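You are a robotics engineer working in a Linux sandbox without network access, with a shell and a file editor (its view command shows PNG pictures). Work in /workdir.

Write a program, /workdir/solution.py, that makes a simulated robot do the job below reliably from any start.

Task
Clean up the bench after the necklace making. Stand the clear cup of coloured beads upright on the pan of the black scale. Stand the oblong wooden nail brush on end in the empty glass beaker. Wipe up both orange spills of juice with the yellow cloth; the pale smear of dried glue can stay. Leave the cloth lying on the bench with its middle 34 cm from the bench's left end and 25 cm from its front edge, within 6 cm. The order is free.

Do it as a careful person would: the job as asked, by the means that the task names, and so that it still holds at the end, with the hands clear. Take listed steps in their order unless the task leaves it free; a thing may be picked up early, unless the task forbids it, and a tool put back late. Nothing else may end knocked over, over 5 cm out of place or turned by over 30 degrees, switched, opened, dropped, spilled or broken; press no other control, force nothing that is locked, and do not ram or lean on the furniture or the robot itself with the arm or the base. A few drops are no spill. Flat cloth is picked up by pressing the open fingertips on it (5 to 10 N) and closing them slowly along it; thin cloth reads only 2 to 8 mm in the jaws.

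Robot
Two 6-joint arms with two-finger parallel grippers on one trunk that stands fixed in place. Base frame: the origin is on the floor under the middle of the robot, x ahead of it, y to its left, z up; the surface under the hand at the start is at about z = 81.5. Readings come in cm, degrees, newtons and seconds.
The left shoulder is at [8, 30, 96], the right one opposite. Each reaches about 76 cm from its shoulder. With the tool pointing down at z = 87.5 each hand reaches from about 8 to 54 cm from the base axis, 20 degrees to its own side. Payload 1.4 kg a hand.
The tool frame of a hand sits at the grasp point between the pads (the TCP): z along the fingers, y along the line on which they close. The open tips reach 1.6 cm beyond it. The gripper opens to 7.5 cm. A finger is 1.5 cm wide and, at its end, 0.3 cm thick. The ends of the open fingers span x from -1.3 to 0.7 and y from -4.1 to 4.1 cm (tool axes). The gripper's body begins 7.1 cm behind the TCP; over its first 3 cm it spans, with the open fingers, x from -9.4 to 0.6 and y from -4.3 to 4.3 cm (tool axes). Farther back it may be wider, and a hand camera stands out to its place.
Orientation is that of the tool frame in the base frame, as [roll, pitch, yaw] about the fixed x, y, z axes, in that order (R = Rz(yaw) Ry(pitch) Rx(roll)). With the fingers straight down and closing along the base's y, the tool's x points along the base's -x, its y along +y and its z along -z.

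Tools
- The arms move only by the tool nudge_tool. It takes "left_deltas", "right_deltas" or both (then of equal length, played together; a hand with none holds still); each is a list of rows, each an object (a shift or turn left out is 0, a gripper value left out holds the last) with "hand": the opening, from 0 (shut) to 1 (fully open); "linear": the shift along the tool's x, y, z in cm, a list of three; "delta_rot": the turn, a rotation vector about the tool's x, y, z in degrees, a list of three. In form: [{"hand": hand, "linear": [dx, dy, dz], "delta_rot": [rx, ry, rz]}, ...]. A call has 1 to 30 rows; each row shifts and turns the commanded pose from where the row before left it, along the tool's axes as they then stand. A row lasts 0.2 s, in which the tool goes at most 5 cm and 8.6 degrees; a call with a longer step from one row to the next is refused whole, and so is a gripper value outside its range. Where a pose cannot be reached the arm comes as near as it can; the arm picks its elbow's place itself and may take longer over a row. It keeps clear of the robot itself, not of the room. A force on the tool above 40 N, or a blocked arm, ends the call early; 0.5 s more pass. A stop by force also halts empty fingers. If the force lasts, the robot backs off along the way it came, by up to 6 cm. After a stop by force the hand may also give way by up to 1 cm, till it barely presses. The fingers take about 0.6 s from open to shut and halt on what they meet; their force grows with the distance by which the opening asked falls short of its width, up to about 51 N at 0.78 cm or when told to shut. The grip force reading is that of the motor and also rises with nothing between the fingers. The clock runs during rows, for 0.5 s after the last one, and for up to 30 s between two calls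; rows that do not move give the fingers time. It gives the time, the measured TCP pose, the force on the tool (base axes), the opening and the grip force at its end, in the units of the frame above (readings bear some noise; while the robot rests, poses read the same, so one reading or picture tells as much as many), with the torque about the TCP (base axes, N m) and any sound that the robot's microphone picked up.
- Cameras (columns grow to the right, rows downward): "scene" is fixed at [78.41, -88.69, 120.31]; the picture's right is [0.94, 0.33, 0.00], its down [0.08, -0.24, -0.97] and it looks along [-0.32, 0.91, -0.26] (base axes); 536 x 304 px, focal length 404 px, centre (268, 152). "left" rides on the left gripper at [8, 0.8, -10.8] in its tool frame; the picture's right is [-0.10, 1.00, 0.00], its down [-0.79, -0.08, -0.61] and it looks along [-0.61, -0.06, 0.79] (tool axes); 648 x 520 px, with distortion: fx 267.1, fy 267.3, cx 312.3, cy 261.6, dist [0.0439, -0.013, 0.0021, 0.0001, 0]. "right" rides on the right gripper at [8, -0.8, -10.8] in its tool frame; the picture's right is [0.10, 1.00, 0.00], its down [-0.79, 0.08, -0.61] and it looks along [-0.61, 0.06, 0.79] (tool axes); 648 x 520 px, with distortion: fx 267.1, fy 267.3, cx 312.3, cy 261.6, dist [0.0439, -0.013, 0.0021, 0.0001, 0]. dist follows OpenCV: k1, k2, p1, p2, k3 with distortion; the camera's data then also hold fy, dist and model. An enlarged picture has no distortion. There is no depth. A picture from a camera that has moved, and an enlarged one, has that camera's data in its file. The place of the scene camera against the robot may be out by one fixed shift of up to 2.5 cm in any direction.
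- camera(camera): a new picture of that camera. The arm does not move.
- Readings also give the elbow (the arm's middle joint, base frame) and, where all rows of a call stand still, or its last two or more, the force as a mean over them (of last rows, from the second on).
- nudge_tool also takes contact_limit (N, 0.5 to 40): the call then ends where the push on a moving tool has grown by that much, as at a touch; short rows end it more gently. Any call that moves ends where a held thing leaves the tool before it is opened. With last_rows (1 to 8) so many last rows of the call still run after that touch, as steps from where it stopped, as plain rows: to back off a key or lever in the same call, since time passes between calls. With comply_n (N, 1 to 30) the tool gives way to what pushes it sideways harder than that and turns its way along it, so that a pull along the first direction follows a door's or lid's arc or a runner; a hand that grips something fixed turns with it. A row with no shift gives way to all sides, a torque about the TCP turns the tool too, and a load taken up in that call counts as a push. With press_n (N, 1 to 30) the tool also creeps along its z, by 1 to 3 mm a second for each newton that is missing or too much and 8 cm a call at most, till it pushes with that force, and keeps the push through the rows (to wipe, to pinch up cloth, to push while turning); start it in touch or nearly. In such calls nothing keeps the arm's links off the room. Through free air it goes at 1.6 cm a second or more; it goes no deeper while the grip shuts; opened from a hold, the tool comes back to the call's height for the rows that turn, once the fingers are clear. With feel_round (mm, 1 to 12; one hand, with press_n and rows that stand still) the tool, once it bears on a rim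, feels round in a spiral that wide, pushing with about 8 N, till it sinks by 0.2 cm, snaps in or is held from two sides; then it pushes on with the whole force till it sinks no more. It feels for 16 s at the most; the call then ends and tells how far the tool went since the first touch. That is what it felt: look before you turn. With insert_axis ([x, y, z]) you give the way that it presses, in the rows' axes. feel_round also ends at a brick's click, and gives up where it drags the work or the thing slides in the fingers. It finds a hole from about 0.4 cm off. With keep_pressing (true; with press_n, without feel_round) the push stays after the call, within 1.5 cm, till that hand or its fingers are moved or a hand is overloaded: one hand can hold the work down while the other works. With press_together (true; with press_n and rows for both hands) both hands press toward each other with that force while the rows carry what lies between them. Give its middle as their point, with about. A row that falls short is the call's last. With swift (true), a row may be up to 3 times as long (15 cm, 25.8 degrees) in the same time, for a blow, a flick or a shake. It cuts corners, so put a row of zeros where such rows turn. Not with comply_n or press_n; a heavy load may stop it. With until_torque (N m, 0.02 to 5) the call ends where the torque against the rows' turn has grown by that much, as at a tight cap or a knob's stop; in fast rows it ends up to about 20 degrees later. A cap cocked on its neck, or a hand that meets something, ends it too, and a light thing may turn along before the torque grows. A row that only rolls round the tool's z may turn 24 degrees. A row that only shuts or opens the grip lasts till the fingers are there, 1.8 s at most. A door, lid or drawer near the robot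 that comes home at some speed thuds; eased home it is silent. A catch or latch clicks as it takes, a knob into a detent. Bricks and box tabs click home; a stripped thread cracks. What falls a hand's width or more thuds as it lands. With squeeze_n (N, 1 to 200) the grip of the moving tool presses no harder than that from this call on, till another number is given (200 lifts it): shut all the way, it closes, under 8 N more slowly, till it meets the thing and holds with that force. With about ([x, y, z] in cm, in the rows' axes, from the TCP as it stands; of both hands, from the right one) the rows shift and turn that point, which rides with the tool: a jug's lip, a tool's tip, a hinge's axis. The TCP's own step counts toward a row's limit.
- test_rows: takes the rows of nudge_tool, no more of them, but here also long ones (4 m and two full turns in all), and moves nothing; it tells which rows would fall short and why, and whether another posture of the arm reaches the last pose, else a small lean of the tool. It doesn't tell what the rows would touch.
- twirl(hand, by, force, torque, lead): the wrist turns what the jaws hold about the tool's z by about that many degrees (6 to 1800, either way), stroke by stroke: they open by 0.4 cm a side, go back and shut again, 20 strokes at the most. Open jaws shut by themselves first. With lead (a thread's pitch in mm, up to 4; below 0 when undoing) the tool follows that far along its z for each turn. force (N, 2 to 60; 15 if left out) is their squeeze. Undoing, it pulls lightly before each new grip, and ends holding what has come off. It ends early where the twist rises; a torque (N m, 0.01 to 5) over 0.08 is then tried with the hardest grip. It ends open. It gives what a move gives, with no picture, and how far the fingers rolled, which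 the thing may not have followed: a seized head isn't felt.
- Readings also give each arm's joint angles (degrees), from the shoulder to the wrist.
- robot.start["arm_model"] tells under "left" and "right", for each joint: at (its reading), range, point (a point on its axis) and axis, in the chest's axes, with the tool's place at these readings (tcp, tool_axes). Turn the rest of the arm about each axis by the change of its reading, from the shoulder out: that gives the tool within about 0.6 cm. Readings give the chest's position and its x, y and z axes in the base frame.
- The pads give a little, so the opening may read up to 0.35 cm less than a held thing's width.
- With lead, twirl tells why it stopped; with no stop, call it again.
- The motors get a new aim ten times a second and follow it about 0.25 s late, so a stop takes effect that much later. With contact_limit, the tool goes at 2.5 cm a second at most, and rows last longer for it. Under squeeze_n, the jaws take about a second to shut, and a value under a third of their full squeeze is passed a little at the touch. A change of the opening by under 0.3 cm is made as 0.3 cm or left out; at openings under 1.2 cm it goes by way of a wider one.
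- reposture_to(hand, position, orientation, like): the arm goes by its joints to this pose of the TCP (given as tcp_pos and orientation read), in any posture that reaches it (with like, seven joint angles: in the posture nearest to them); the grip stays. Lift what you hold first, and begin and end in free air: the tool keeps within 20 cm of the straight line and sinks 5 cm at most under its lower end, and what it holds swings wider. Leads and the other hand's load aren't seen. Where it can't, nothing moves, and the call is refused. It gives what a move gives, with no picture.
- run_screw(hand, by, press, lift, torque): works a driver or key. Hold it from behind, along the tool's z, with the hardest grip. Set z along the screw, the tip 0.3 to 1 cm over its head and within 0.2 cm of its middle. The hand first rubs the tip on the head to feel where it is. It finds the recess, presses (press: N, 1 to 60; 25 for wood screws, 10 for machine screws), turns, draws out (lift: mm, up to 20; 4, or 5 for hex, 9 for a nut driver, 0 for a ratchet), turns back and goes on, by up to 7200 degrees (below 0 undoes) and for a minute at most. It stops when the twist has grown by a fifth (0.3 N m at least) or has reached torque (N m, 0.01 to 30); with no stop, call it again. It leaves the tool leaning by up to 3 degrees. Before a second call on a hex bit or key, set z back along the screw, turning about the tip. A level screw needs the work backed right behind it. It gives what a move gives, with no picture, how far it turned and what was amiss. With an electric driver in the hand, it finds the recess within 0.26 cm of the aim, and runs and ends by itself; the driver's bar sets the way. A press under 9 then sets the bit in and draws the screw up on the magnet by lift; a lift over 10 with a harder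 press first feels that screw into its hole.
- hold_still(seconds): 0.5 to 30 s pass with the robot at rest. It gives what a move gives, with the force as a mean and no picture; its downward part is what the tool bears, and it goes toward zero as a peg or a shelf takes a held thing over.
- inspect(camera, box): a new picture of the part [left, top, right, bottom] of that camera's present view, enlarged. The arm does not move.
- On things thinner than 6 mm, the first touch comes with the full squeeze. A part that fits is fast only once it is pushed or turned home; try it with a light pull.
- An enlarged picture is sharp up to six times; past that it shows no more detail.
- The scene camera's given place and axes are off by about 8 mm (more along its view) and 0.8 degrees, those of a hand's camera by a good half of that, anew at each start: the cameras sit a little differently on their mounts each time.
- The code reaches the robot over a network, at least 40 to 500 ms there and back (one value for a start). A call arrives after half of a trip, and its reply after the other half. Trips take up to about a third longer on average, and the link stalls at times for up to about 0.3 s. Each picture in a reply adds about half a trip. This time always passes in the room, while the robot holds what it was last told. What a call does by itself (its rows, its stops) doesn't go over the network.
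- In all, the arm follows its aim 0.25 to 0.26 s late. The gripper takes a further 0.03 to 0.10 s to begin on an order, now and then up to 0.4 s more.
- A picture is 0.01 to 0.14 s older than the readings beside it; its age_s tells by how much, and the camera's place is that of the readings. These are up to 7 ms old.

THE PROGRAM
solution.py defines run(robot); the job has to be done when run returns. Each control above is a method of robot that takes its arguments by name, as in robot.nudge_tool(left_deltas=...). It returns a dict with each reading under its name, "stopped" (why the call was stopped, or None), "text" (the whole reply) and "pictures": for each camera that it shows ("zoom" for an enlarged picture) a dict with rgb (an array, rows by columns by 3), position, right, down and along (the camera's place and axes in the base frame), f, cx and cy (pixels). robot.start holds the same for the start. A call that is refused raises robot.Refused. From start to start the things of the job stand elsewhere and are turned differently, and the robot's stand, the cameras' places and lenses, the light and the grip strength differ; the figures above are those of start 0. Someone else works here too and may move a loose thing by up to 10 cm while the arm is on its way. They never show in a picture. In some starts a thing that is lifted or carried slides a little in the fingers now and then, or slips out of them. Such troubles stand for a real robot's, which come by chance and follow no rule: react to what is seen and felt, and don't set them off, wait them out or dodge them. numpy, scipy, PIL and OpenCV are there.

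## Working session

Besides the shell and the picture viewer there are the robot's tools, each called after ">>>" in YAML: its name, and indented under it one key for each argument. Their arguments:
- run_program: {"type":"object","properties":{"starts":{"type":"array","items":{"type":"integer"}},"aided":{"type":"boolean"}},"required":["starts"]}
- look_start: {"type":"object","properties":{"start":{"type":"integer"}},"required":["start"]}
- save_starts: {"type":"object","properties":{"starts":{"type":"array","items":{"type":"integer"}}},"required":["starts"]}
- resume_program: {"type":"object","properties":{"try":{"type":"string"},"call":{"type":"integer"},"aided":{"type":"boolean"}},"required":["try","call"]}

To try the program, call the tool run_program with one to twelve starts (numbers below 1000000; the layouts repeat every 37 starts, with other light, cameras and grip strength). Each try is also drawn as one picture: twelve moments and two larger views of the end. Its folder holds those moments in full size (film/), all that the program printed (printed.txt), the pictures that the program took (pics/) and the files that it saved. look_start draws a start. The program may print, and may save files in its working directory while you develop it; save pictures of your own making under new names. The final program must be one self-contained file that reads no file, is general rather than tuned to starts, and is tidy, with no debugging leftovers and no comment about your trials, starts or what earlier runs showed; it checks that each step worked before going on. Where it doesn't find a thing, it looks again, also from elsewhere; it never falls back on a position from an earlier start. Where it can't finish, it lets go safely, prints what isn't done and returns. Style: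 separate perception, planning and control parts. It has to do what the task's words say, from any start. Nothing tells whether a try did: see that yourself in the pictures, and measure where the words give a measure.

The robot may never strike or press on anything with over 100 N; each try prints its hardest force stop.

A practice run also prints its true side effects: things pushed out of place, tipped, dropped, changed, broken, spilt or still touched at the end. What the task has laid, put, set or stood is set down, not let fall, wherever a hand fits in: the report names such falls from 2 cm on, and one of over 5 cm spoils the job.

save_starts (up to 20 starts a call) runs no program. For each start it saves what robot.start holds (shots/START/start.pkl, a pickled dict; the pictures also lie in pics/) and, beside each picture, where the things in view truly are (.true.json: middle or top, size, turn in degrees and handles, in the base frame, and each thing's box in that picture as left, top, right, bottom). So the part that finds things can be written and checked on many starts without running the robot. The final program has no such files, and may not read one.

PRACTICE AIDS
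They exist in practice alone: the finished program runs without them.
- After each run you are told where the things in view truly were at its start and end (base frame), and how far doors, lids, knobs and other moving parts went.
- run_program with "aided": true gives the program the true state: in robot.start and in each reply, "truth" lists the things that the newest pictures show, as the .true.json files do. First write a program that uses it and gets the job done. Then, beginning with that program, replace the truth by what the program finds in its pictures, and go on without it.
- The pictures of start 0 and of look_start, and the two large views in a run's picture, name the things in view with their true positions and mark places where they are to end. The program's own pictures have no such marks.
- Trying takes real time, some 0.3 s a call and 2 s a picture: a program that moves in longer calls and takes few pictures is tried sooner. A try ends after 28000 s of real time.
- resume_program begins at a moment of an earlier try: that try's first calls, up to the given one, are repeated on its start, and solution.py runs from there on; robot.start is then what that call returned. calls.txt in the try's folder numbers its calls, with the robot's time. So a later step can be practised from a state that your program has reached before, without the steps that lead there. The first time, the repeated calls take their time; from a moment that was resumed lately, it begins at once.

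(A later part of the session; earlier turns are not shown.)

```bash
cd /workdir && cat src/p1_geometry.py src/p2a_views.py
```

```text
"""Clears the bench: cup onto the scale, brush into the beaker, spills wiped, cloth laid down.

Lengths are in cm and angles in degrees, in the robot's base frame unless said otherwise.
"""
import heapq
from dataclasses import dataclass, field

import cv2
import numpy as np
from scipy.ndimage import map_coordinates
from scipy.optimize import least_squares, minimize
from scipy.spatial import cKDTree
from scipy.spatial.transform import Rotation

# ======================================================================================
# The job, the sizes of its things, and the robot's geometry
# ======================================================================================

BENCH_Z = 81.5
CLOTH_FROM_LEFT, CLOTH_FROM_FRONT = 34.0, 25.0

CUP_HEIGHT, CUP_RIM_RADIUS, CUP_FOOT_RADIUS, BEAD_LEVEL = 8.5, 3.7, 2.7, 2.8
BEAKER_HEIGHT, BEAKER_RADIUS = 9.5, 3.5
BRUSH_LENGTH, BRUSH_WIDTH, BRUSH_HEIGHT, BRUSH_BLOCK = 9.5, 3.6, 3.4, 1.9
SCALE_LENGTH, SCALE_WIDTH, SCALE_HEIGHT, PAN_OFFSET = 22.0, 17.0, 1.8, 1.8
STAMP_FOOT, STAMP_KNOB_RADIUS, STAMP_HEIGHT = (6.2, 3.2, 2.0), 1.7, 7.8

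SIDES = ("left", "right")
FULL_OPENING = 7.5
X, Y, Z = np.eye(3)


class Trouble(Exception):
    """A step did not work; the caller may recover and try again."""


def rot(axis, degrees):
    """Rotation matrices about the unit vector `axis`, one for each angle."""
    angle = np.radians(np.asarray(degrees, float))[..., None, None]
    cross = np.cross(np.eye(3), axis)
    return np.eye(3) + np.sin(angle) * cross + (1 - np.cos(angle)) * (cross @ cross)


def heading(degrees):
    """The level unit vector with this compass angle."""
    return rot(Z, degrees) @ X


def bearing(vector):
    return np.degrees(np.arctan2(vector[..., 1], vector[..., 0]))


def unit(vectors):
    return vectors / np.linalg.norm(vectors, axis=-1, keepdims=True)


def at_height(point, z):
    return np.array([point[0], point[1], z])


def level_distance(a, b):
    return np.linalg.norm(np.asarray(a)[..., :2] - np.asarray(b)[..., :2], axis=-1)


def tool_axes(yaw, tilt):
    """Fingers down, then swung by `tilt` towards the heading `yaw`, away from the camera."""
    return rot(Z, yaw) @ rot(Y, 180 - np.asarray(tilt, float))


@dataclass
class Pose:
    """A place and axes, or a stack of them."""

    p: np.ndarray
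    R: np.ndarray

    def apply(self, points):
        return self.p + np.asarray(points, float) @ self.R.T

    def local(self, points):
        return (np.asarray(points, float) - self.p) @ self.R

    def times(self, other):
        return Pose(self.p + (self.R @ other.p[..., None])[..., 0], self.R @ other.R)

    def inverse(self):
        back = np.swapaxes(self.R, -1, -2)
        return Pose(-(back @ self.p[..., None])[..., 0], back)

    def __getitem__(self, index):
        stack = np.broadcast_shapes(self.p.shape[:-1], self.R.shape[:-2])
        return Pose(np.broadcast_to(self.p, (*stack, 3))[index],
                    np.broadcast_to(self.R, (*stack, 3, 3))[index])

    def shifted(self, vector):
        return Pose(self.p + vector, self.R)

    def backed(self, distance):
        return self.shifted(-distance * self.R[..., 2])

    def turn_to(self, other):
        """The turn to the other pose, as a rotation vector in this pose's axes."""
        return Rotation.from_matrix(self.R.T @ other.R).as_rotvec(degrees=True)

    def line_to(self, other, step, turn):
        """Evenly spaced poses after this one, up to the other."""
        twist = self.turn_to(other)
        count = int(np.ceil(max(np.linalg.norm(other.p - self.p) / step,
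                                np.linalg.norm(twist) / turn, 1)))
        return [Pose(self.p + t * (other.p - self.p),
                     self.R @ Rotation.from_rotvec(t * twist, degrees=True).as_matrix())
                for t in np.arange(1, count + 1) / count]


class ArmModel:
    """Kinematics and calibration of one arm.

    Joints are base swing, shoulder, elbow, wrist pitch, wrist yaw and roll, as the motors read
    them. The true joints differ by offsets, which leave the TCP in place at the starting posture.
    """

    SHOULDER, UPPER_ARM, FOREARM, ELBOW_BEND, WRIST = 2.0, 26.4, 25.22, 13.76, 7.39
    WRIST_TO_TCP = np.array([4.4, 0.0, 16.65])
    LEAST_ELBOW = 26.0

    def __init__(self, side, start):
        model = start["arm_model"][side]
        self.side, self.sign = side, 1.0 if side == "left" else -1.0
        self.base = at_height(model["point"][0], model["point"][1][2]) + start["chest position"]
        self.low, self.high = np.delete(np.array(model["range"]), 2, axis=0).T
        self.low[2] = self.LEAST_ELBOW
        self.first_joints = np.delete(start[side + "_joint angles"], 2)
        self.offset, self.drift = np.zeros(6), np.zeros(3)
        self.camera_shift = np.zeros(3)   # true camera place minus the given one, in tool axes
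        self.grey = np.full(3, 170.0)     # how this hand's camera shows the bare bench

    def set_offset(self, offset):
        self.offset = offset
        at_wrist = offset * [0, 0, 0, 1, 0.7, 1]
        self.drift = (self.read_pose(self.first_joints).p
                      - self.read_pose(self.first_joints + at_wrist).p)

    def chain(self, q):
        """Elbow, wrist pitch joint, wrist centre, TCP and tool axes of the ideal arm."""
        q = np.asarray(q, float)
        plane = rot(Z, -self.sign * q[..., 0])
        pitch = q[..., 1] + q[..., 2] + q[..., 3]

        def link(length, angle):
            return length * (plane @ rot(Y, angle))[..., 2]

        elbow = self.base + link(self.SHOULDER, 90) + link(self.UPPER_ARM, q[..., 1])
        joint = elbow + link(self.FOREARM, q[..., 1] + q[..., 2] - self.ELBOW_BEND)
        wrist = joint + link(self.WRIST, pitch)
        axes = (plane @ rot(Y, pitch) @ rot(X, -self.sign * (q[..., 4] - 90))
                @ rot(Z, -self.sign * q[..., 5]))
        return elbow, joint, wrist, wrist + axes @ self.WRIST_TO_TCP, axes

    def read_pose(self, q):
        """The tool's pose as the robot reads it and takes it in commands."""
        return Pose(*self.chain(q)[3:])

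    def true_pose(self, q):
        return self.read_pose(q + self.offset).shifted(self.drift)

    def joints_for(self, pose):
        """Joint readings that truly give a pose, or each of a stack; NaN where out of reach."""
        wrist = pose.p - self.drift - pose.R @ self.WRIST_TO_TCP - self.base
        swing = bearing(wrist)
        axes = rot(Z, -swing) @ pose.R
        pitch = np.degrees(np.arctan2(axes[..., 0, 2], axes[..., 2, 2])) % 360
        side = np.degrees(np.arcsin(np.clip(-axes[..., 1, 2], -1, 1)))
        roll = bearing((rot(X, -side) @ rot(Y, -pitch) @ axes)[..., 0])
        out = (np.hypot(wrist[..., 0], wrist[..., 1]) - self.SHOULDER
               - self.WRIST * np.sin(np.radians(pitch)))
        up = wrist[..., 2] - self.WRIST * np.cos(np.radians(pitch))
        cosine = ((out ** 2 + up ** 2 - self.UPPER_ARM ** 2 - self.FOREARM ** 2)
                  / (2 * self.UPPER_ARM * self.FOREARM))
        bend = np.arccos(np.where(np.abs(cosine) < 1, cosine, np.nan))
        shoulder = np.degrees(np.arctan2(out, up) - np.arctan2(
            self.FOREARM * np.sin(bend), self.UPPER_ARM + self.FOREARM * np.cos(bend)))
        elbow = np.degrees(bend) + self.ELBOW_BEND
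        return np.stack([-self.sign * swing, shoulder, elbow, pitch - shoulder - elbow,
                         90 - self.sign * side, -self.sign * roll], axis=-1) - self.offset

    def slack(self, q):
        """Degrees left to the nearest joint limit; negative where there is no such posture."""
        return np.nan_to_num(np.minimum(q - self.low, self.high - q).min(axis=-1), nan=-99)


def finger_corners(opening):
    """Corner points of each finger in the tool frame, shape (2, n, 3)."""
    outline = [(0.6, 1.6, 0.3), (-0.8, 1.6, 0.3), (0.6, -1.0, 0.9), (-3.9, -2.0, 1.2),
               (0.6, -4.8, 2.4), (-6.5, -3.7, 1.8), (-9.6, -4.8, 2.4), (0.6, -7.3, 2.4),
               (-9.6, -6.5, 2.4)]
    return np.array([[(x, side * (opening / 2 + out), z) for x, z, thick in outline
                      for out in (0, thick)] for side in (-1, 1)])


def box_corners(low, high):
    return np.array([(x, y, z) for x in (low[0], high[0]) for y in (low[1], high[1])
                     for z in (low[2], high[2])], float)


GRIPPER_BODY = box_corners((-9.4, -4.3, -9.9), (0.7, 4.3, -5.6))



# ======================================================================================
# Perception: pictures and where they were taken from
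# ======================================================================================

def sample(image, pixels):
    """Bilinear values of an image at pixel positions (..., 2)."""
    flat = np.asarray(pixels, np.float32).reshape(-1, 2)
    padded = np.resize(flat, (len(flat) // 1000 + 1, 1000, 2))
    values = cv2.remap(image, padded, None, cv2.INTER_LINEAR).reshape(-1, *image.shape[2:])
    return values[:len(flat)].reshape(*pixels.shape[:-1], *image.shape[2:])


def disc(radius):
    return cv2.getStructuringElement(cv2.MORPH_ELLIPSE, (2 * int(radius) + 1,) * 2)


def ramp(value, zero, one):
    return np.clip((value - zero) / (one - zero), 0, 1).astype(np.float32)


class View:
    """One picture of a hand camera. Its place follows the present calibration of its arm."""

    def __init__(self, picture, model, joints, opening):
        self.model, self.joints, self.opening = model, joints, opening
        self.rgb = picture["rgb"]
        self.hand = [*finger_corners(opening), GRIPPER_BODY]
        self.matrix = np.array([[picture["f"], 0, picture["cx"]],
                                [0, picture.get("fy", picture["f"]), picture["cy"]], [0, 0, 1]])
        self.distortion = np.array(picture.get("dist", np.zeros(5)), float)
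        axes = Rotation.from_matrix(np.transpose([picture[k] for k in ("right", "down", "along")]))
        self.mount = model.read_pose(joints).inverse().times(
            Pose(np.array(picture["position"]), axes.as_matrix()))
        self.relocate()
        self.lines = self.straight_edges()

    def relocate(self):
        self.tool = self.model.true_pose(self.joints)
        self.camera = self.tool.times(self.mount.shifted(self.model.camera_shift))
        self.free = 1 - self.silhouette([self.tool.apply(part) for part in self.hand], 5)
        self.balanced = (self.rgb / self.model.grey).astype(np.float32)
        self.hue, self.saturation, self.value = cv2.split(
            cv2.cvtColor(cv2.GaussianBlur(self.balanced, (0, 0), 0.7), cv2.COLOR_RGB2HSV))

    def hide(self, points):
        """Leaves a convex thing out of all later searches in this picture."""
        self.free = self.free * (1 - self.silhouette([points], 6))

    def sees(self, points):
        return sample(self.free, self.project(points))

    def project(self, points):
        local = self.camera.local(points)
        depth = np.maximum(local[..., 2], 1e-3)
        x, y = np.clip(local[..., 0] / depth, -9, 9), np.clip(local[..., 1] / depth, -9, 9)
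        r2 = np.minimum(x * x + y * y, 3.5)
        k1, k2, p1, p2, k3 = self.distortion
        gain = 1 + r2 * (k1 + r2 * (k2 + r2 * k3))
        return np.stack([x * gain + 2 * p1 * x * y + p2 * (r2 + 2 * x * x),
                         y * gain + 2 * p2 * x * y + p1 * (r2 + 2 * y * y)],
                        axis=-1) * np.diag(self.matrix)[:2] + self.matrix[:2, 2]

    def rays(self, pixels):
        """Unit lines of sight in the camera's axes."""
        flat = cv2.undistortPoints(np.reshape(pixels, (-1, 1, 2)).astype(float),
                                   self.matrix, self.distortion)
        return unit(np.insert(flat, 2, 1, axis=-1)).reshape(*np.shape(pixels)[:-1], 3)

    def onto(self, pixels, z):
        """Where the lines of sight meet the height z; NaN where they do not."""
        rays = self.rays(pixels) @ self.camera.R.T
        fall = np.where(rays[..., 2:] < -0.05, rays[..., 2:], np.nan)
        return self.camera.p + rays * (z - self.camera.p[2]) / fall

    def silhouette(self, parts, margin):
        """Mask of convex parts, each given by its corners, widened by `margin` pixels."""
        mask = np.zeros(self.rgb.shape[:2], np.uint8)
        for corners in parts:
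            if self.camera.local(corners)[:, 2].min() > 0.5:
                cv2.fillConvexPoly(mask, cv2.convexHull(self.project(corners).astype(np.int32)), 1)
        return cv2.dilate(mask, disc(margin)).astype(np.float32)

    def straight_edges(self):
        """End pixels of the long straight edges, without those of the hand and the cloth."""
        grey = (255 * (cv2.cvtColor(self.rgb, cv2.COLOR_RGB2GRAY) / 255) ** 0.7).astype(np.uint8)
        found = cv2.createLineSegmentDetector().detect(grey)[0]
        ends = np.zeros((0, 2, 2)) if found is None else found.reshape(-1, 2, 2).astype(float)
        yellow = cv2.inRange(cv2.cvtColor(self.rgb, cv2.COLOR_RGB2HSV), (17, 140, 50), (29, 255, 255))
        usable = cv2.erode(self.free, disc(10)) * (cv2.dilate(yellow, disc(3)) == 0)
        along = np.linspace(ends[:, 0], ends[:, 1], 7, axis=1)
        return ends[(np.linalg.norm(ends[:, 0] - ends[:, 1], axis=1) > 18)
                    & (sample(usable, along).mean(axis=1) > 0.7)]


def calibrate_joints(model, views):
    """Finds an arm's joint offsets: the room's edges must run along the base frame's axes."""
    owner = np.concatenate([np.full(len(view.lines), i) for i, view in enumerate(views)])
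    rays = np.concatenate([view.rays(view.lines) @ view.mount.R.T for view in views])
    length = np.concatenate([np.linalg.norm(np.diff(view.lines, axis=1)[:, 0], axis=1)
                             for view in views])
    normals, middles = unit(np.cross(rays[:, 0], rays[:, 1])), unit(rays.sum(axis=1))
    joints = np.array([view.joints for view in views])
    noise = np.radians(0.3) + 0.5 / length
    spread = np.array([1.0, 3.0, 1.5, 3.5])

    def misfit(guess):
        axes = model.read_pose(joints + np.insert(guess, 1, [0, 0])).R[owner]
        slant = np.einsum("nij,nj->ni", axes, normals)
        aside = np.sqrt(np.maximum(1 - np.einsum("nij,nj->ni", axes, middles) ** 2, 0.04))
        return np.abs(slant / aside).min(axis=1)

    def residuals(guess, width):
        error = misfit(guess) / (noise + np.radians(width))
        return np.append(2 * np.sqrt(1 - np.exp(-error ** 2 / 4) + 1e-9), guess / spread)

    grid = [np.array([0, pitch, 0, roll], float)
            for pitch in np.arange(-7.5, 8, 1.5) for roll in np.arange(-9, 10, 1.5)]
    guess = min(grid, key=lambda g: np.sum(residuals(g, 1.2) ** 2))
    for width in (1.0, 0.4, 0.0):
        guess = least_squares(residuals, guess, args=(width,), max_nfev=30).x
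    model.set_offset(np.insert(guess, 1, [0, 0]))
    for view in views:
        view.relocate()


def calibrate_mount(model, views):
    """Finds where the camera sits on the open hand, from the fingertips in its pictures."""
    brightest = np.max([cv2.GaussianBlur(view.rgb.max(axis=2), (3, 3), 0) for view in views], axis=0)
    view = views[-1]
    tips = np.array([(0.5, side * (view.opening / 2 + 0.2), 1.57) for side in (-1, 1)])
    seen = []
    for column, row in view.project(view.tool.apply(tips)).astype(int):
        patch = brightest[row - 30:row + 45, column - 35:column + 35]
        dark = patch < (np.percentile(patch, 3) + np.median(patch[:10])) / 2
        _, labels, stats, _ = cv2.connectedComponentsWithStats(dark.astype(np.uint8))
        if len(stats) < 2:
            return
        rows, columns = np.nonzero(labels == 1 + stats[1:, cv2.CC_STAT_AREA].argmax())
        end = rows <= rows.min() + 1
        seen.append((columns[end].mean() + column - 35, rows.min() - 0.5 + row - 30))

    def residuals(shift):
        error = view.project(view.tool.apply(tips + model.camera_shift - shift)) - seen
        return np.append(error / 0.7, shift / 0.4)

    fit = least_squares(residuals, np.zeros(3))
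    if np.abs(fit.fun).max() < 5:
        model.camera_shift = fit.x
    for view in views:
        view.relocate()


def calibrate_colour(model, views):
    """Takes the bare bench top as the camera's neutral grey."""
    spots = Grid((24, -60), (60, 60), 1.0).points(BENCH_Z)
    colours = np.concatenate([sample(view.rgb, view.project(spots))[view.sees(spots) > 0.5]
                              for view in views]).astype(float)
    colours = colours[(colours.min(axis=1) > 0.78 * colours.max(axis=1)) & (colours[:, 1] > 70)]
    model.grey = np.median(colours, axis=0)
    for view in views:
        view.relocate()


class Grid:
    """A top view of a rectangle of the bench; rows run along x and columns along y."""

    def __init__(self, low, high, cell):
        self.low, self.cell = np.array(low[:2], float), cell
        self.shape = tuple(np.ceil((np.array(high[:2]) - self.low) / cell).astype(int))

    @classmethod
    def around(cls, point, reach, cell):
        return cls(point[:2] - reach, point[:2] + reach, cell)

    def place(self, cells, z):
        return np.insert(self.low + np.asarray(cells) * self.cell, 2, z, axis=-1)

    def points(self, z):
        return self.place(np.moveaxis(np.indices(self.shape), 0, -1), z)

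    def read(self, image, points):
        return sample(image, ((points[..., :2] - self.low) / self.cell)[..., ::-1])

    def offsets(self, reach):
        """Level offsets of the cells of a square kernel from its middle."""
        count = int(reach / self.cell) + 1
        return (np.moveaxis(np.indices((2 * count + 1,) * 2), 0, -1) - count) * self.cell
```

```bash
cd /workdir && cat src/p2b_finders.py
```

```text
# ======================================================================================
# Perception: finding the things
# ======================================================================================

def band(value, low, high, soft):
    return ramp(value, low - soft, low) * ramp(value, high + soft, high)


def is_bench(view):
    return ramp(view.saturation, 0.16, 0.10) * ramp(view.value, 0.5, 0.65)


def is_orange(view):
    """The colour shared by the juice and the wooden things."""
    return band(view.hue, 16, 32, 5) * ramp(view.saturation, 0.16, 0.34) * ramp(view.value, 0.1, 0.25)


def is_yellow(view):
    return band(view.hue, 38, 52, 5) * ramp(view.saturation, 0.35, 0.55)


def is_black(view):
    return ramp(view.value, 0.72, 0.52) * ramp(view.saturation * view.value, 0.16, 0.10)


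def is_bead(hue):
    def feature(view):
        return (band((view.hue - hue + 180) % 360, 162, 198, 8)
                * ramp(view.saturation, 0.22, 0.4) * ramp(view.value, 0.1, 0.2))
    return feature


def log_value(view):
    return np.log(view.value + 0.1)


def is_dark_line(view):
    return (ramp(cv2.morphologyEx(log_value(view), cv2.MORPH_BLACKHAT, disc(4)), 0.12, 0.45)
            * ramp(cv2.blur(view.saturation * view.value, (7, 7)), 0.3, 0.15))


def top_view(views, feature, grid, z):
    """A feature's mean over the views at the height z, near views counting more, and its weight."""
    points = grid.points(z)
    total, weight = np.zeros((2, *grid.shape), np.float32)
    for view in views:
        pixels = view.project(points)
        share = sample(view.free, pixels) * 900 / np.sum((points - view.camera.p) ** 2, axis=-1)
        total += share * sample(feature(view), pixels)
        weight += share
    return total / (weight + 1e-3), weight


def local_mean(image, kernel):
    kernel = kernel.astype(np.float32)
    return cv2.filter2D(image, -1, kernel / kernel.sum(), borderType=cv2.BORDER_CONSTANT)


def peaks(score, grid, z, count, apart):
    """The places of the highest scores, with their cells, best first."""
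    score, points = score.copy(), grid.points(z)
    for _ in range(count):
        cell = np.unravel_index(score.argmax(), score.shape)
        yield points[cell], cell
        score[level_distance(points, points[cell]) < apart] = -np.inf


def rectangles(image, grid, length, width, count):
    """Where a rectangle best fills the image's bright parts: (x, y, heading) and the score."""
    headings, scores = np.arange(0, 180, 10), []
    for angle in headings:
        local = np.abs(grid.offsets(0.6 * length + 3) @ rot(Z, angle)[:2, :2])
        beyond = np.maximum(local[..., 0] - length / 2, local[..., 1] - width / 2)
        scores.append(local_mean(image, beyond < -0.2)
                      - 0.6 * local_mean(image, (beyond > 0.8) & (beyond < 2.2)))
    best, which = np.max(scores, axis=0), np.argmax(scores, axis=0)
    return [(np.array([*point[:2], headings[which[cell]]]), best[cell])
            for point, cell in peaks(best, grid, 0, count, width)]


def circle(radius, z=0.0, count=36):
    return radius * heading(np.arange(count) * 360 / count) + z * Z


def rounded_block(length, width, bottom, top, corner, edge):
    """Surface points of a block with rounded upright corners and rounded top and bottom edges."""
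    around = heading(np.arange(16) * 22.5 + 11.25)
    centres = np.sign(around) * [length / 2 - corner, width / 2 - corner, 0]
    levels = [(edge, bottom), (0.3 * edge, bottom + 0.3 * edge), (0, bottom + edge),
              (0, top - edge), (0.3 * edge, top - 0.3 * edge), (edge, top)]
    return np.concatenate([centres + (corner - inset) * around + z * Z for inset, z in levels])


def falling_edge(profile):
    return profile[:, :-6] - profile[:, 6:]


def any_edge(profile):
    return 4 * np.abs(falling_edge(profile))


def dark_line(profile):
    wide = np.pad(profile, ((0, 0), (5, 5)), mode="edge")
    return 2.5 * (np.minimum(wide[:, :-16], wide[:, 16:]) - wide[:, 8:-8])


def fit_outline(views, parts, guess, spread, feature, response):
    """Moves convex parts till their outlines lie on the edges seen.

    `parts(values)` gives their points. Returns the values, the share of the outline in view that
    found an edge, and how many whole outlines were in view.
    """
    images = [feature(view) for view in views]
    values = np.array(guess, float)
    for reach in (1.1, 0.7, 0.45, 0.3):
        matches = [(view, index, *match_outline(view, image, points, reach, response))
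                   for view, image in zip(views, images)
                   for index, points in enumerate(parts(values))
                   if view.sees(points).any()]

        def errors(trial):
            shapes = parts(trial)
            return np.concatenate([np.zeros(0)] + [
                np.sum((view.project(blend @ shapes[index]) - targets) * normals, axis=1)
                for view, index, blend, targets, normals, _ in matches])

        weights = np.concatenate([np.zeros(0)] + [match[-1] for match in matches])
        if weights.sum() < 8:
            return values, 0.0, 0.0
        noise = 0.6 + 4 * reach
        values = least_squares(lambda trial: np.append(
            weights * np.arcsinh(errors(trial) / noise * 2), (trial - guess) / spread),
            values, x_scale=spread, max_nfev=8).x
    found = weights * (np.abs(errors(values)) < 2.0)
    return values, found.mean(), len(found) / OUTLINE_SAMPLES / len(parts(values))


OUTLINE_SAMPLES = 80


def match_outline(view, image, points, reach, response):
    """For spots along a convex part's outline, the strongest edge within `reach` cm across it."""
    pixels = view.project(points)
    hull = cv2.convexHull(pixels.astype(np.float32), returnPoints=False)[:, 0]
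    sides = pixels[np.roll(hull, -1)] - pixels[hull]
    run = np.append(0, np.cumsum(np.linalg.norm(sides, axis=1) + 1e-6))
    position = np.interp(np.linspace(0, run[-1], OUTLINE_SAMPLES, endpoint=False), run,
                         np.arange(len(run)))
    side, part = position.astype(int), (position % 1)[:, None]
    pick = np.eye(len(points))
    blend = (1 - part) * pick[hull[side]] + part * pick[np.roll(hull, -1)[side]]
    spots, normals = view.project(blend @ points), unit(sides[side, ::-1] * [1, -1] + 1e-9)
    width = max(reach * view.matrix[0, 0] / np.linalg.norm(points.mean(axis=0) - view.camera.p), 2.5)
    steps = np.arange(-int(2 * width) - 3, int(2 * width) + 4) / 2
    across = spots[:, None] + steps[:, None] * normals[:, None]
    strength = response(sample(image, across))
    best = (strength * np.exp(-0.5 * (steps[3:-3] / width) ** 2)).argmax(axis=1)
    targets = spots + steps[3 + best, None] * normals
    weights = ramp(strength[np.arange(len(best)), best], 0.1, 0.4)
    seen = sample(view.free, across).min(axis=1) > 0.5
    return blend[seen], targets[seen], normals[seen], weights[seen]


def on_bench(values):
    """The pose of a thing from x, y, heading and, if given, a rise over the bench's given height."""
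    rise = values[3] if len(values) > 3 else 0.0
    return Pose(at_height(values, BENCH_Z + rise), rot(Z, values[2]))


def clearest(views, point, reach, count=2):
    """The views that show the surroundings of a point largest and least hidden."""
    around = point + np.concatenate([circle(reach, count=12), circle(reach / 2, count=6)])
    return sorted(views, key=lambda view: -view.sees(around).mean() ** 3
                  / np.linalg.norm(point - view.camera.p))[:count]


def find_bench(views, grid):
    """The x of the bench's front edge and the y of its left end."""
    bare, weight = top_view(views, is_bench, grid, BENCH_Z)
    seen = (weight > 0.05).astype(np.float32)

    def step(rows, axis, sense):
        profile = (bare * seen)[rows].sum(axis=1 - axis) / (seen[rows].sum(axis=1 - axis) + 5)
        known = seen[rows].sum(axis=1 - axis) > 10
        cells = int(3 / grid.cell)
        ahead = np.convolve(profile, np.repeat([sense, -sense], cells) / cells, "same")
        ahead *= np.convolve(known, np.ones(2 * cells), "same") == 2 * cells
        strong = np.flatnonzero(ahead > max(0.35, 0.6 * ahead.max()))
        if not len(strong):
            return None
        outermost = strong[0] if sense > 0 else strong[-1]
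        near = np.arange(len(ahead))[max(outermost - cells, 0):outermost + cells]
        return near[ahead[near].argmax()] - 0.5

    front = step(slice(None), 0, 1)
    if front is None:
        return None
    left = step(slice(int(front + 1 / grid.cell), int(front + 30 / grid.cell)), 1, -1)
    return None if left is None else grid.place([front, left], BENCH_Z)


def find_scale(views, grid):
    """The pose of the scale; its x runs along the long side, away from the display."""
    black, _ = top_view(views, is_black, grid, BENCH_Z + SCALE_HEIGHT)
    (guess, score), = rectangles(black, grid, SCALE_LENGTH, SCALE_WIDTH, 1)
    if score < 0.5:
        return None
    body = rounded_block(SCALE_LENGTH, SCALE_WIDTH, 0, SCALE_HEIGHT, 1.5, 0.1)
    values, found, seen = fit_outline(
        clearest(views, on_bench(guess).p, 11), lambda v: [on_bench(v).apply(body)], guess,
        np.array([1.0, 1.0, 6.0]), is_black, falling_edge)
    if found < 0.45 or seen < 0.5:
        return None
    ends = [[(sign * x, y, 0) for x in (6.5, 7.5, 8.5, 9.5) for y in (-2, -1, 0, 1, 2)]
            for sign in (1, -1)]
    ahead, behind = grid.read(black, on_bench(values).apply(ends)).mean(axis=1)
    return on_bench(values + [0, 0, 180 * (ahead < behind)])


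def find_cup(views, grid, floor=BENCH_Z):
    """The middle of the cup's foot: where red, green and blue beads lie side by side."""
    level = floor + 0.7 * BEAD_LEVEL
    within = np.linalg.norm(grid.offsets(3), axis=-1) < 3
    colours = [top_view(views, is_bead(hue), grid, level)[0] for hue in (0, 140, 220)]
    score = np.prod([np.sqrt(local_mean(c, within).clip(0, 0.15)) for c in colours], axis=0)
    (point, cell), = peaks(score, grid, level, 1, 0)
    if score[cell] < 0.003:
        return None
    points = grid.points(level)
    for _ in range(3):
        weight = np.sum(colours, axis=0) * (level_distance(points, point) < 4)
        point = np.tensordot(weight, points, 2) / weight.sum()
    rim = circle(CUP_RIM_RADIUS - 0.07, CUP_HEIGHT)
    wall = np.concatenate([circle(CUP_FOOT_RADIUS, 0.1), rim])
    values, _, _ = fit_outline(
        clearest(views, point + 3 * Z, 4),
        lambda v: [at_height(v, floor) + part for part in (wall, rim)],
        point[:2], np.array([0.3, 0.3]), log_value, any_edge)
    return at_height(values, floor)


def find_beaker(views, grid, cup=None):
    """The middle of the beaker's dark rim. Its height is judged from its size in the picture."""
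    z = BENCH_Z + BEAKER_HEIGHT
    beside = np.abs(np.linalg.norm(grid.offsets(5.5), axis=-1) - BEAKER_RADIUS)
    dark = cv2.dilate(top_view(views, is_dark_line, grid, z)[0], disc(0.4 / grid.cell))
    score = local_mean(dark, beside < 0.25) - local_mean(dark, np.abs(beside - 1.4) < 0.3)
    if cup is not None:
        score[level_distance(grid.points(z), cup) < 4] = 0
    rim = circle(BEAKER_RADIUS - 0.05)
    for point, _ in peaks(score, grid, z, 4, 2):
        middle, found, seen = fit_outline(clearest(views, point, 4), lambda v: [v + rim], point,
                                          np.array([1.0, 1.0, 0.4]), log_value, dark_line)
        if found > 0.6 and seen > 0.35 and abs(middle[2] - z) < 1.5:
            return middle
    return None


BRUSH_WOOD = rounded_block(BRUSH_LENGTH, BRUSH_WIDTH, BRUSH_HEIGHT / 2 - BRUSH_BLOCK,
                           BRUSH_HEIGHT / 2, 0.9, 0.4)
BRUSH_BODY = rounded_block(BRUSH_LENGTH, BRUSH_WIDTH, -BRUSH_HEIGHT / 2, BRUSH_HEIGHT / 2, 0.9, 0.4)


def find_brush(views, grid):
    """The pose of the lying brush: its middle, with x along it and z out of its wooden back."""
    def lying(values, roll):
        return on_bench(values).times(Pose(BRUSH_HEIGHT / 2 * Z, rot(X, roll)))

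    wood, _ = top_view(views, is_orange, grid, BENCH_Z + 2.2)
    guesses = [guess for guess, score in rectangles(wood, grid, BRUSH_LENGTH, BRUSH_WIDTH, 3)
               if score > 0.3]
    best, best_share = None, 0.55
    for roll in (0, 90, -90, 180):
        for guess in guesses:
            near = clearest(views, lying(guess, roll).p, 5)
            values, found, seen = fit_outline(
                near, lambda v: [lying(v, roll).apply(BRUSH_WOOD)], np.append(guess, 0),
                np.array([1.0, 1.0, 15.0, 0.15]), is_orange, falling_edge)
            share = found * min(seen / 0.7, 1) - 0.1 * (roll != 0)
            if share > best_share and abs(values[3]) < 1.2:
                best, best_share = lying(values, roll), share
        if best_share > 0.75:
            break
    return best


def find_held_brush(view, expected):
    """The brush's pose in the tool frame, near where it is expected; None if it is not there."""
    def held(values):
        return Pose(expected.p + values[:3],
                    Rotation.from_rotvec(values[3:], degrees=True).as_matrix() @ expected.R)

    fits = [fit_outline([view], lambda v: [view.tool.apply(held(v).apply(BRUSH_WOOD))],
                        np.append(rot(Y, swing) @ expected.p - expected.p + slide * expected.R[:, 0],
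                                  swing * Y),
                        np.array([0.5, 0.1, 0.5, 0.7, 5.0, 0.7]), is_orange, falling_edge)
            for swing in (0, -12, 12) for slide in (0, 1)]
    shares = [found * min(seen / 0.4, 1) for _, found, seen in fits]
    first = next(i for i, share in enumerate(shares) if share > max(shares) - 0.04)
    return held(fits[first][0]) if shares[first] > 0.55 else None


def without(feature, parts):
    """The feature with the given convex parts blanked out."""
    return lambda view: feature(view) * (1 - view.silhouette(parts, 3))


def find_stamp(views, grid, brush_parts):
    """The pose of the stamp: the one other thing that shows wood high up from every side."""
    other_wood, z = without(is_orange, brush_parts), BENCH_Z + STAMP_HEIGHT - 1.3
    wood, weight = top_view(views, other_wood, grid, z)
    score = local_mean(wood * ramp(weight, 0.3, 1.5), np.linalg.norm(grid.offsets(1), axis=-1) < 1.1)
    (knob, cell), = peaks(score, grid, z, 1, 0)
    if score[cell] < 0.75:
        return None
    near = Grid.around(knob, 8, 0.25)
    foot = cv2.erode(top_view(views, other_wood, near, BENCH_Z + STAMP_FOOT[2])[0], disc(1))
    headings = np.arange(0, 180, 15)
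    spots = np.array([(x, y, 0) for x in (-2.6, -2, 2, 2.6) for y in (-0.8, 0, 0.8)])
    cover = [near.read(foot, knob + spots @ rot(Z, angle).T).mean() for angle in headings]
    return on_bench([*knob[:2], headings[np.argmax(cover)]])


def patches(mask, grid):
    """The connected patches of a mask in a top view, as arrays of points, largest first."""
    count, labels = cv2.connectedComponents(mask.astype(np.uint8))
    return sorted((grid.place(np.argwhere(labels == k), BENCH_Z) for k in range(1, count)),
                  key=len, reverse=True)


def find_spills(views, grid, wooden_parts):
    """The points of each wide orange puddle; plywood and dried glue are paler and yellower."""
    juice = without(lambda view: is_orange(view) * ramp(view.hue, 34, 31), wooden_parts)
    orange, _ = top_view(views, juice, grid, BENCH_Z)
    wide = cv2.morphologyEx((orange > 0.55).astype(np.uint8), cv2.MORPH_OPEN, disc(1.3 / grid.cell))
    return [patch for patch in patches(wide, grid) if 7 < len(patch) * grid.cell ** 2 < 60]


def find_cloth(views, grid):
    """The points of the bench that the cloth covers."""
    yellow, _ = top_view(views, is_yellow, grid, BENCH_Z + 0.2)
    found = patches(yellow > 0.5, grid)
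    return found[0] if found and len(found[0]) * grid.cell ** 2 > 120 else None
```

```bash
cd /workdir && cat src/p3_planning.py
```

```text
# ======================================================================================
# Planning: obstacles, routes and grasps
# ======================================================================================

@dataclass
class Prism:
    """An upright obstacle: a rectangle widened by `radius`, or only the wall of such a shape."""

    pose: Pose
    top: float
    radius: float = 0.0
    half: tuple = (0.0, 0.0)
    hollow: bool = False
    taper: float = 0.0

    def distance(self, points):
        local = np.maximum(np.abs(self.pose.local(points)[..., :2]) - self.half, 0)
        above = points[..., 2] - self.top
        beside = (np.hypot(local[..., 0], local[..., 1]) - self.radius
                  - self.taper * np.minimum(above, 0))
        return np.hypot(np.abs(beside) if self.hollow else np.maximum(beside, 0), np.maximum(above, 0))


def upright(point):
    return Pose(np.asarray(point, float), np.eye(3))


CUP_TAPER = (CUP_RIM_RADIUS - CUP_FOOT_RADIUS) / CUP_HEIGHT
ROBOT_PLATE = Prism(upright([0, 0, 0]), 88.7, half=(15.6, 45))
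ANYTHING_ON_BENCH = Prism(upright([0, 0, 0]), BENCH_Z + BEAKER_HEIGHT + 1, half=(100, 150))


@dataclass
class Scene:
    """What is known of the bench. A thing is None while its place is unknown."""

    corner: np.ndarray = None   # front left corner of the bench top
    scale: Pose = None
    cup: np.ndarray = None      # middle of its foot
    beaker: np.ndarray = None   # middle of its rim
    brush: Pose = None
    stamp: Pose = None
    cloth: np.ndarray = None    # points that it covers
    spills: list = field(default_factory=list)
    bare: cKDTree = None        # points of the bench with nothing on them

    def obstacles(self, ignore=(), opened=()):
        found = {"plate": ROBOT_PLATE}
        if self.scale is not None:
            found["scale"] = Prism(self.scale, BENCH_Z + SCALE_HEIGHT + 0.2,
                                   half=(SCALE_LENGTH / 2, SCALE_WIDTH / 2))
        if self.cup is not None:
            found["cup"] = Prism(upright(self.cup), self.cup[2] + CUP_HEIGHT, CUP_RIM_RADIUS,
                                 hollow="cup" in opened, taper=CUP_TAPER)
        if self.beaker is not None:
            found["beaker"] = Prism(upright(self.beaker), self.beaker[2] + 0.4 * ("beaker" not in opened),
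                                    BEAKER_RADIUS, hollow="beaker" in opened)
        if self.brush is not None:
            found["brush"] = Prism(on_bench([*self.brush.p[:2], bearing(self.brush.R[:, 0])]),
                                   BENCH_Z + BRUSH_WIDTH, half=(BRUSH_LENGTH / 2, BRUSH_WIDTH / 2))
        if self.stamp is not None:
            found["stamp foot"] = Prism(self.stamp, BENCH_Z + STAMP_FOOT[2],
                                        half=np.array(STAMP_FOOT[:2]) / 2)
            found["stamp knob"] = Prism(self.stamp, BENCH_Z + STAMP_HEIGHT, STAMP_KNOB_RADIUS)
        return [prism for name, prism in found.items() if name not in ignore]

    def brush_parts(self):
        return [] if self.brush is None else [self.brush.apply(BRUSH_BODY)]

    def stamp_parts(self):
        if self.stamp is None:
            return []
        half = np.array(STAMP_FOOT) * [0.5, 0.5, 0] + 0.4
        return [self.stamp.apply(box_corners(-half, half + STAMP_FOOT[2] * Z)),
                self.stamp.apply(box_corners((-2, -2, 0), (2, 2, STAMP_HEIGHT + 0.4)))]

    def cup_is_on_pan(self):
        offset = self.scale.local(self.cup)[:2] - [PAN_OFFSET, 0]
        return bool(np.abs(offset).max() < 7.0 - CUP_FOOT_RADIUS)

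    def cloth_goal(self):
        return self.corner + [CLOTH_FROM_FRONT, -CLOTH_FROM_LEFT, 0]


def hand_spheres(opening):
    """Spheres (x, y, z, radius) in the tool frame that stand for the fingers, body and camera."""
    spheres = [(8.7, 0, -11.8, 2.7), (4.5, 0, -12, 1.6), (1, 0, -12, 1.6), (-4.4, 0, -12.5, 3.2)]
    spheres += [(x, y, z, 0.3) for x in np.linspace(-9.2, 0.5, 5) for y in (-4.1, -2, 0, 2, 4.1)
                for z in (-6.5, -9.8)]
    for z in (1.6, 1.0, 0.4, -0.2, -0.8, -1.4, -2.0, -2.8, -3.7, -4.8, -6.5):
        back = np.interp(-z, (-1.6, 2, 3.7, 4.8), (-0.7, -3.9, -6.5, -9.6))
        thick = np.interp(-z, (-1.6, 1, 4.8), (0.3, 0.8, 2.3))
        spheres += [(x, side * (opening / 2 + out), z, 0) for x in np.linspace(0.55, back, 5)
                    for side in (-1, 1) for out in (0, thick)]
    return np.array(spheres, float)


def clearance(model, q, opening, obstacles, load=None):
    """The least gap between the arm, with the points `load` in its hand, and its surroundings."""
    elbow, joint, wrist, tcp, axes = model.chain(q + model.offset)
    local = hand_spheres(opening)
    if load is not None:
        local = np.concatenate([local, np.insert(load, 3, 0, axis=1)])
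    points = model.drift + np.concatenate(
        [tcp[:, None] + local[:, :3] @ axes.transpose(0, 2, 1),
         np.stack([wrist, joint, (2 * joint + elbow) / 3], axis=1)], axis=1)
    columns = [Prism(upright(model.base), 102, 6.0), Prism(upright(model.base * [1, -1, 1]), 126, 8.0)]
    gaps = np.min([points[..., 2] - BENCH_Z] + [o.distance(points) for o in obstacles + columns], axis=0)
    return (gaps - np.append(local[:, 3], [4.0, 4.0, 3.5])).min(axis=1)


def comfort(model, poses, opening, obstacles, load=None, gap=1.0):
    """How well the arm takes each pose of a stack: below 0 not at all, 1 well, 1.5 at the most."""
    q = model.joints_for(poses)
    score = np.minimum((model.slack(q) - 2) / 8, 1.5)
    for part in np.array_split(np.flatnonzero(score > 0), 1 + len(q) // 400):
        room = clearance(model, q[part], opening, obstacles, load)
        score[part] = np.minimum(score[part], room / gap - 0.1)
    return score


def choices(*options):
    """Every combination of the options, as one flat array for each."""
    return [column.ravel() for column in np.meshgrid(*options, indexing="ij")]


def joint_line(a, b, step=3.0):
    return np.linspace(a, b, int(np.abs(b - a).max() / step) + 2)


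def straight_line(model, a, b):
    """The joints along a straight move of the tool."""
    return np.array([model.joints_for(pose) for pose in [a] + a.line_to(b, 1.0, 3.0)])


def is_clear(model, path, ends, opening, obstacles, load):
    """Whether a path keeps its distance. Near its given ends it may be as close as they are."""
    if model.slack(path).min() < min(0.5, model.slack(ends).min() - 0.1):
        return False
    at_ends = clearance(model, ends, opening, obstacles, load)
    away = np.linalg.norm(model.true_pose(path).p[:, None] - model.true_pose(ends).p, axis=-1)
    needed = np.minimum((at_ends - 0.3 + 0.12 * away).min(axis=1), 1.8)
    return bool((clearance(model, path, opening, obstacles, load) >= needed).all())


def plan_route(model, start, goal, opening, obstacles, load=None):
    """Legs of joint postures from start to goal, by way of higher postures where needed."""
    ends = np.array([start, goal])
    nodes = list(ends)
    for q in ends:
        nodes += [model.joints_for(model.true_pose(q).shifted(lift * Z)) for lift in (4, 8, 12)]
        nodes += [np.array([q[0], *high, 90, q[5] / 2]) for high in ((5, 85, 80), (15, 65, 72))]
    nodes = [q for i, q in enumerate(nodes) if i < 2 or model.slack(q) > 2]
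    queue, done = [(0.0, [0])], set()
    while queue:
        cost, trail = heapq.heappop(queue)
        legs = [joint_line(nodes[a], nodes[b]) for a, b in zip(trail, trail[1:])]
        if trail[-1] in done or legs and not is_clear(model, legs[-1], ends, opening, obstacles, load):
            continue
        if trail[-1] == 1:
            return legs
        done.add(trail[-1])
        for i in set(range(len(nodes))) - done:
            effort = np.linalg.norm((nodes[i] - nodes[trail[-1]]) * [1, 1, 1, 0.6, 0.4, 0.2])
            heapq.heappush(queue, (cost + effort + 10, trail + [i]))
    raise Trouble("no free route for the arm")


def plan_level_route(model, start, goal, opening, obstacles, load):
    """Legs between two tool poses that keep the load level: up, across, round obstacles, down."""
    ends = np.array([model.joints_for(start), model.joints_for(goal)])
    aside = unit(np.cross(Z, goal.p - start.p + 1e-3 * X))
    halfway = start.R @ Rotation.from_rotvec(start.turn_to(goal) / 2, degrees=True).as_matrix()
    options = sorted(zip(*choices((1.5, 4, 7, 10), (0, -5, 5, -10, 10, -16, 16), (0.5, 0.2))),
                     key=lambda option: 2 * option[0] + abs(option[1]))
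    for lift, detour, share in options:
        z = max(start.p[2], goal.p[2]) + lift
        middle = Pose(at_height(start.p + share * (goal.p - start.p) + detour * aside, z), halfway)
        stops = [start, Pose(at_height(start.p, z), start.R), *[middle] * bool(detour),
                 Pose(at_height(goal.p, z), goal.R), goal]
        legs = [straight_line(model, a, b) for a, b in zip(stops, stops[1:])]
        if is_clear(model, np.concatenate(legs), ends, opening, obstacles, load):
            return legs
    return None


def plan_look(models, mounts, target, obstacles):
    """The arm and tool pose whose camera looks down best on the surroundings of a point."""
    best = (0, None, None)
    for model in models:
        turn, tilt, height = choices(np.arange(-60, 61, 20), np.arange(-12, 49, 6), (23, 27, 31))
        axes = tool_axes(bearing(target - model.base) + turn, tilt)
        mount = mounts[model.side]
        sight = axes @ mount.R @ rot(X, 26) @ Z
        camera = at_height(target, BENCH_Z) + sight * (height / sight[:, 2])[:, None]
        poses = Pose(camera - axes @ mount.p, axes)
        score = (comfort(model, poses, FULL_OPENING, obstacles, gap=3).clip(-1, 0.4) > 0.3) * (
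            3 - sight[:, 2] + height / 40 - np.abs(turn) / 300)
        best = max(best, (score.max(), model.side, poses[score.argmax()]), key=lambda b: b[0])
    if best[1] is None:
        raise Trouble("no arm can look at that place")
    return best[1:]


@dataclass
class Transfer:
    """How one arm takes a thing and where it puts it. `held` is the thing's pose in the tool frame."""

    side: str
    opening: float
    pick: Pose
    place: Pose
    held: Pose
    score: float


APPROACH = 9.0   # a grasp is neared along the fingers from this far


def approach_comfort(model, poses, opening, obstacles, gap):
    return np.min([comfort(model, poses.backed(back), opening, obstacles, gap=gap)
                   for back in (0, 3, APPROACH)], axis=0)


CUP_POINTS = np.concatenate([circle(CUP_FOOT_RADIUS + CUP_TAPER * z, z, 14)
                             for z in np.linspace(0, CUP_HEIGHT, 4)])


def rim_grasp(wall, tilt):
    """The tool in the cup's frame, pinching its left (+1) or right (-1) wall flat from above."""
    depth, axes = 2.3, tool_axes(0, tilt)
    tips = axes @ np.array([0.5, 0, 1.6]), axes @ np.array([-0.7, 0, 1.6])
    lowest = np.minimum(tips[0][:, 2], tips[1][:, 2])
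    back = tips[0][:, 0] - (lowest + depth - tips[0][:, 2]) * np.tan(np.radians(tilt))
    front = tips[1][:, 0] + depth * np.tan(np.radians(np.maximum(42 - tilt, 0)))
    rim = Pose(np.outer(wall * (CUP_RIM_RADIUS - 0.2), Y) + CUP_HEIGHT * Z,
               rot(X, -wall * np.degrees(np.arctan(CUP_TAPER))))
    return rim.times(Pose(np.outer(-(back + front) / 2, X) - np.outer(lowest + depth, Z), axes))


def plan_cup(models, scene):
    """The best way to pinch the cup's rim and stand it on the pan with one tilt of the hand."""
    opening, plans = 3.8, []
    wall, tilt = choices((-1, 1), np.arange(10, 56, 5.0))
    grasps = rim_grasp(wall, tilt)
    for model in models:
        grasp, turn = choices(np.arange(len(wall)), np.arange(-75, 76, 15.0))
        picks = Pose(scene.cup, rot(Z, bearing(scene.cup - model.base) + turn)).times(grasps[grasp])
        taking = np.minimum(
            approach_comfort(model, picks, opening, scene.obstacles(["cup"]), 1.5),
            comfort(model, picks.shifted(4 * Z), opening, scene.obstacles(["cup"]), gap=1.5))
        taking = (taking - np.abs(turn) / 300).reshape(len(wall), -1)
        grasp, turn, short = choices(np.arange(len(wall)), np.arange(-30, 31, 10.0), (0.3, 1.2, 2.0))
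        pan = scene.scale.apply([PAN_OFFSET, 0, SCALE_HEIGHT])
        spots = pan - np.outer(short, heading(bearing(pan - model.base)))
        places = Pose(spots, rot(Z, bearing(pan - model.base) + turn)).times(grasps[grasp])
        putting = np.min([comfort(model, places.shifted(lift * Z), opening, scene.obstacles(["cup"]))
                          for lift in (0, 4)], axis=0)
        putting = (putting - np.abs(turn) / 300 - short / 3).reshape(len(wall), -1)
        for k in range(len(wall)):
            place = places[k * putting.shape[1] + putting[k].argmax()]
            plans += [Transfer(model.side, opening, picks[k * taking.shape[1] + i], place, grasps[k].inverse(),
                               min(taking[k, i], putting[k].max() + 0.5) - tilt[k] / 100)
                      for i in np.argsort(-taking[k])[:3]
                      if taking[k, i] > 0 and putting[k].max() > -0.5]
    for plan in sorted(plans, key=lambda plan: -plan.score)[:25]:
        model = next(model for model in models if model.side == plan.side)
        if plan_level_route(model, plan.pick.shifted(Z), plan.place.shifted(1.5 * Z), 0.5,
                            scene.obstacles(["cup"]), plan.held.apply(CUP_POINTS)):
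            return plan
    raise Trouble("no way to carry the cup to the scale")


BRUSH_POINTS = np.concatenate([BRUSH_BODY[:16] * [scale, 1, flip] for scale in (1, 0.4) for flip in (1, -1)])
GRIP_FROM_END, GRIP_ABOVE_MIDDLE = 1.25, 0.9
BRUSH_RELEASE = 4.3   # the opening that lets the brush go inside the beaker


def level_brush(brush, ends):
    """The brush's frame with z up, once as it is (0) and once end for end (1)."""
    return Pose(brush.p, rot(Z, bearing(brush.R[..., 0]) + 180 * np.asarray(ends)))


def end_grasp(tilt):
    """The tool in the brush's frame, on its +x end and slanted towards the other end."""
    return Pose(np.array([BRUSH_LENGTH / 2 - GRIP_FROM_END, 0, GRIP_ABOVE_MIDDLE]), tool_axes(0, -tilt))


def brush_in_beaker(beaker, yaw, lean, held):
    """The tool's pose when the held brush hangs as deep in the beaker as the fingers allow.

    `lean` is the brush's angle from upright; its middle is in the middle of the beaker.
    """
    down = -held.R[..., 0]
    axes = tool_axes(yaw, np.degrees(np.arctan2(down[..., 0], down[..., 2])) - lean)
    middle = (axes @ held.p[..., None])[..., 0]
    fingers = hand_spheres(BRUSH_RELEASE)[:, :3] @ np.swapaxes(axes, -1, -2)
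    over_rim = np.abs(level_distance(fingers, middle[..., None, :]) - BEAKER_RADIUS) < 0.55
    z = np.maximum(beaker[2] - np.where(over_rim, fingers[..., 2], 1.0).min(axis=-1),
                   beaker[2] - BEAKER_HEIGHT + 0.4 + BRUSH_LENGTH / 2 - middle[..., 2])
    return Pose((beaker - middle) * [1, 1, 0] + z[..., None] * Z, axes)


def hover_over_beaker(place, held, height=BRUSH_LENGTH + 0.5):
    return place.shifted(height * (place.R @ held.R)[..., 0])


def plan_insertion(model, scene, held):
    """The best yaw and lean in which an arm lowers the held brush into the beaker, and its score."""
    turn, lean = choices(np.arange(-90, 91, 7.5), (0.0, 3.0, 6.0, 9.0))
    yaw = bearing(scene.beaker - model.base) + turn
    places = brush_in_beaker(scene.beaker, yaw, lean, held)
    others = scene.obstacles(["brush", "beaker"])
    score = np.min([comfort(model, poses, BRUSH_WIDTH + 1, others, gap=1.5)
                    for poses in (places, hover_over_beaker(places, held), places.backed(6))], axis=0)
    best = np.argmax(np.where(score > 0, score - lean / 12 - np.abs(turn) / 200, score - 9))
    return yaw[best], lean[best], score[best] - lean[best] / 20


def end_grasp_options(models, scene, brushes):
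    """For each arm, end and slant: the scores of a stack of brush poses, and how it is done."""
    obstacles = scene.obstacles(["brush"])
    for model, tilt in [(model, tilt) for model in models for tilt in (34.0, 30.0, 26.0)]:
        held = end_grasp(tilt).inverse()
        yaw, lean, putting = plan_insertion(model, scene, held)
        if putting < 0.1:
            continue
        place = brush_in_beaker(scene.beaker, yaw, lean, held)
        for end, opening in [(end, opening) for end in (0, 1) for opening in (6.2, 5.2)]:
            picks = level_brush(brushes, end).times(end_grasp(tilt))
            taking = np.minimum(approach_comfort(model, picks, opening, obstacles, 0.5),
                                comfort(model, picks.shifted(5 * Z), opening, obstacles, gap=0.5))
            score = np.minimum(np.minimum(taking, putting), 1.1) - 0.15 * (opening < 6) + (tilt - 34) / 40
            yield Transfer(model.side, opening, picks, place, held, score)


def plan_brush(models, scene):
    """The way to take the brush by one end and lower it into the beaker, or None."""
    best = max(end_grasp_options(models, scene, scene.brush[None]),
               key=lambda plan: plan.score[0], default=None)
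    if best is None or best.score[0] < 0.35:
        return None
    return Transfer(best.side, best.opening, best.pick[0], best.place, best.held, best.score[0])


def plan_brush_turn(models, scene):
    """The way to lay the brush down anew, so that an arm can then take it by one end."""
    x, y, yaw = choices(np.arange(26, 51, 4.0), np.arange(-42, 63, 4.0), np.arange(0, 180, 22.5))
    spots = Pose(np.stack([x, y, np.full(len(x), scene.brush.p[2])], axis=1), rot(Z, yaw))
    footprint = np.array([(a, b, 0) for a in np.linspace(-6, 6, 7) for b in (-3, 0, 3)])
    corners = spots.p[:, None] + footprint @ spots.R.transpose(0, 2, 1)
    own = (np.abs(level_brush(scene.brush, 0).local(corners)[..., :2]) < [7.5, 5]).all(axis=-1)
    on_top = (corners[..., 0] > scene.corner[0] + 2) & (corners[..., 1] < scene.corner[1] - 2)
    spots = spots[(((scene.bare.query(corners[..., :2])[0] < 0.6) | own) & on_top).all(axis=1)]
    later = np.max([np.full(len(spots.p), -1.0)]
                   + [plan.score for plan in end_grasp_options(models, scene, spots)], axis=0)
    spots, later = spots[later > 0.4], later[later > 0.4]
    obstacles, plans = scene.obstacles(["brush"]), []
    for model, end, tilt, opening in [(model, end, tilt, opening) for model in models for end in (0, 1)
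                                      for tilt in (0, 15, 30) for opening in (6.2, 5.2)]:
        grasp = Pose(GRIP_ABOVE_MIDDLE * Z, tool_axes(0, tilt))
        pick = level_brush(scene.brush, [end]).times(grasp)
        taking = approach_comfort(model, pick, opening, obstacles, 0.5)[0] - 0.15 * (opening < 6)
        for flip in (0, 1) if taking > 0 and len(later) else ():
            places = level_brush(spots, flip).times(grasp)
            score = (np.minimum(approach_comfort(model, places, 5.2, obstacles, 0.5), later).clip(-9, 1.2)
                     + taking - level_distance(spots.p, scene.brush.p) / 60 - tilt / 200)
            score[model.slack(model.joints_for(places)) < 4] = -9
            plans.append(Transfer(model.side, opening, pick[0], places[score.argmax()],
                                  grasp.inverse(), score.max()))
    best = max(plans, key=lambda plan: plan.score, default=None)
    if best is None or best.score < -1:
        raise Trouble("no way to take the brush")
    return best
```

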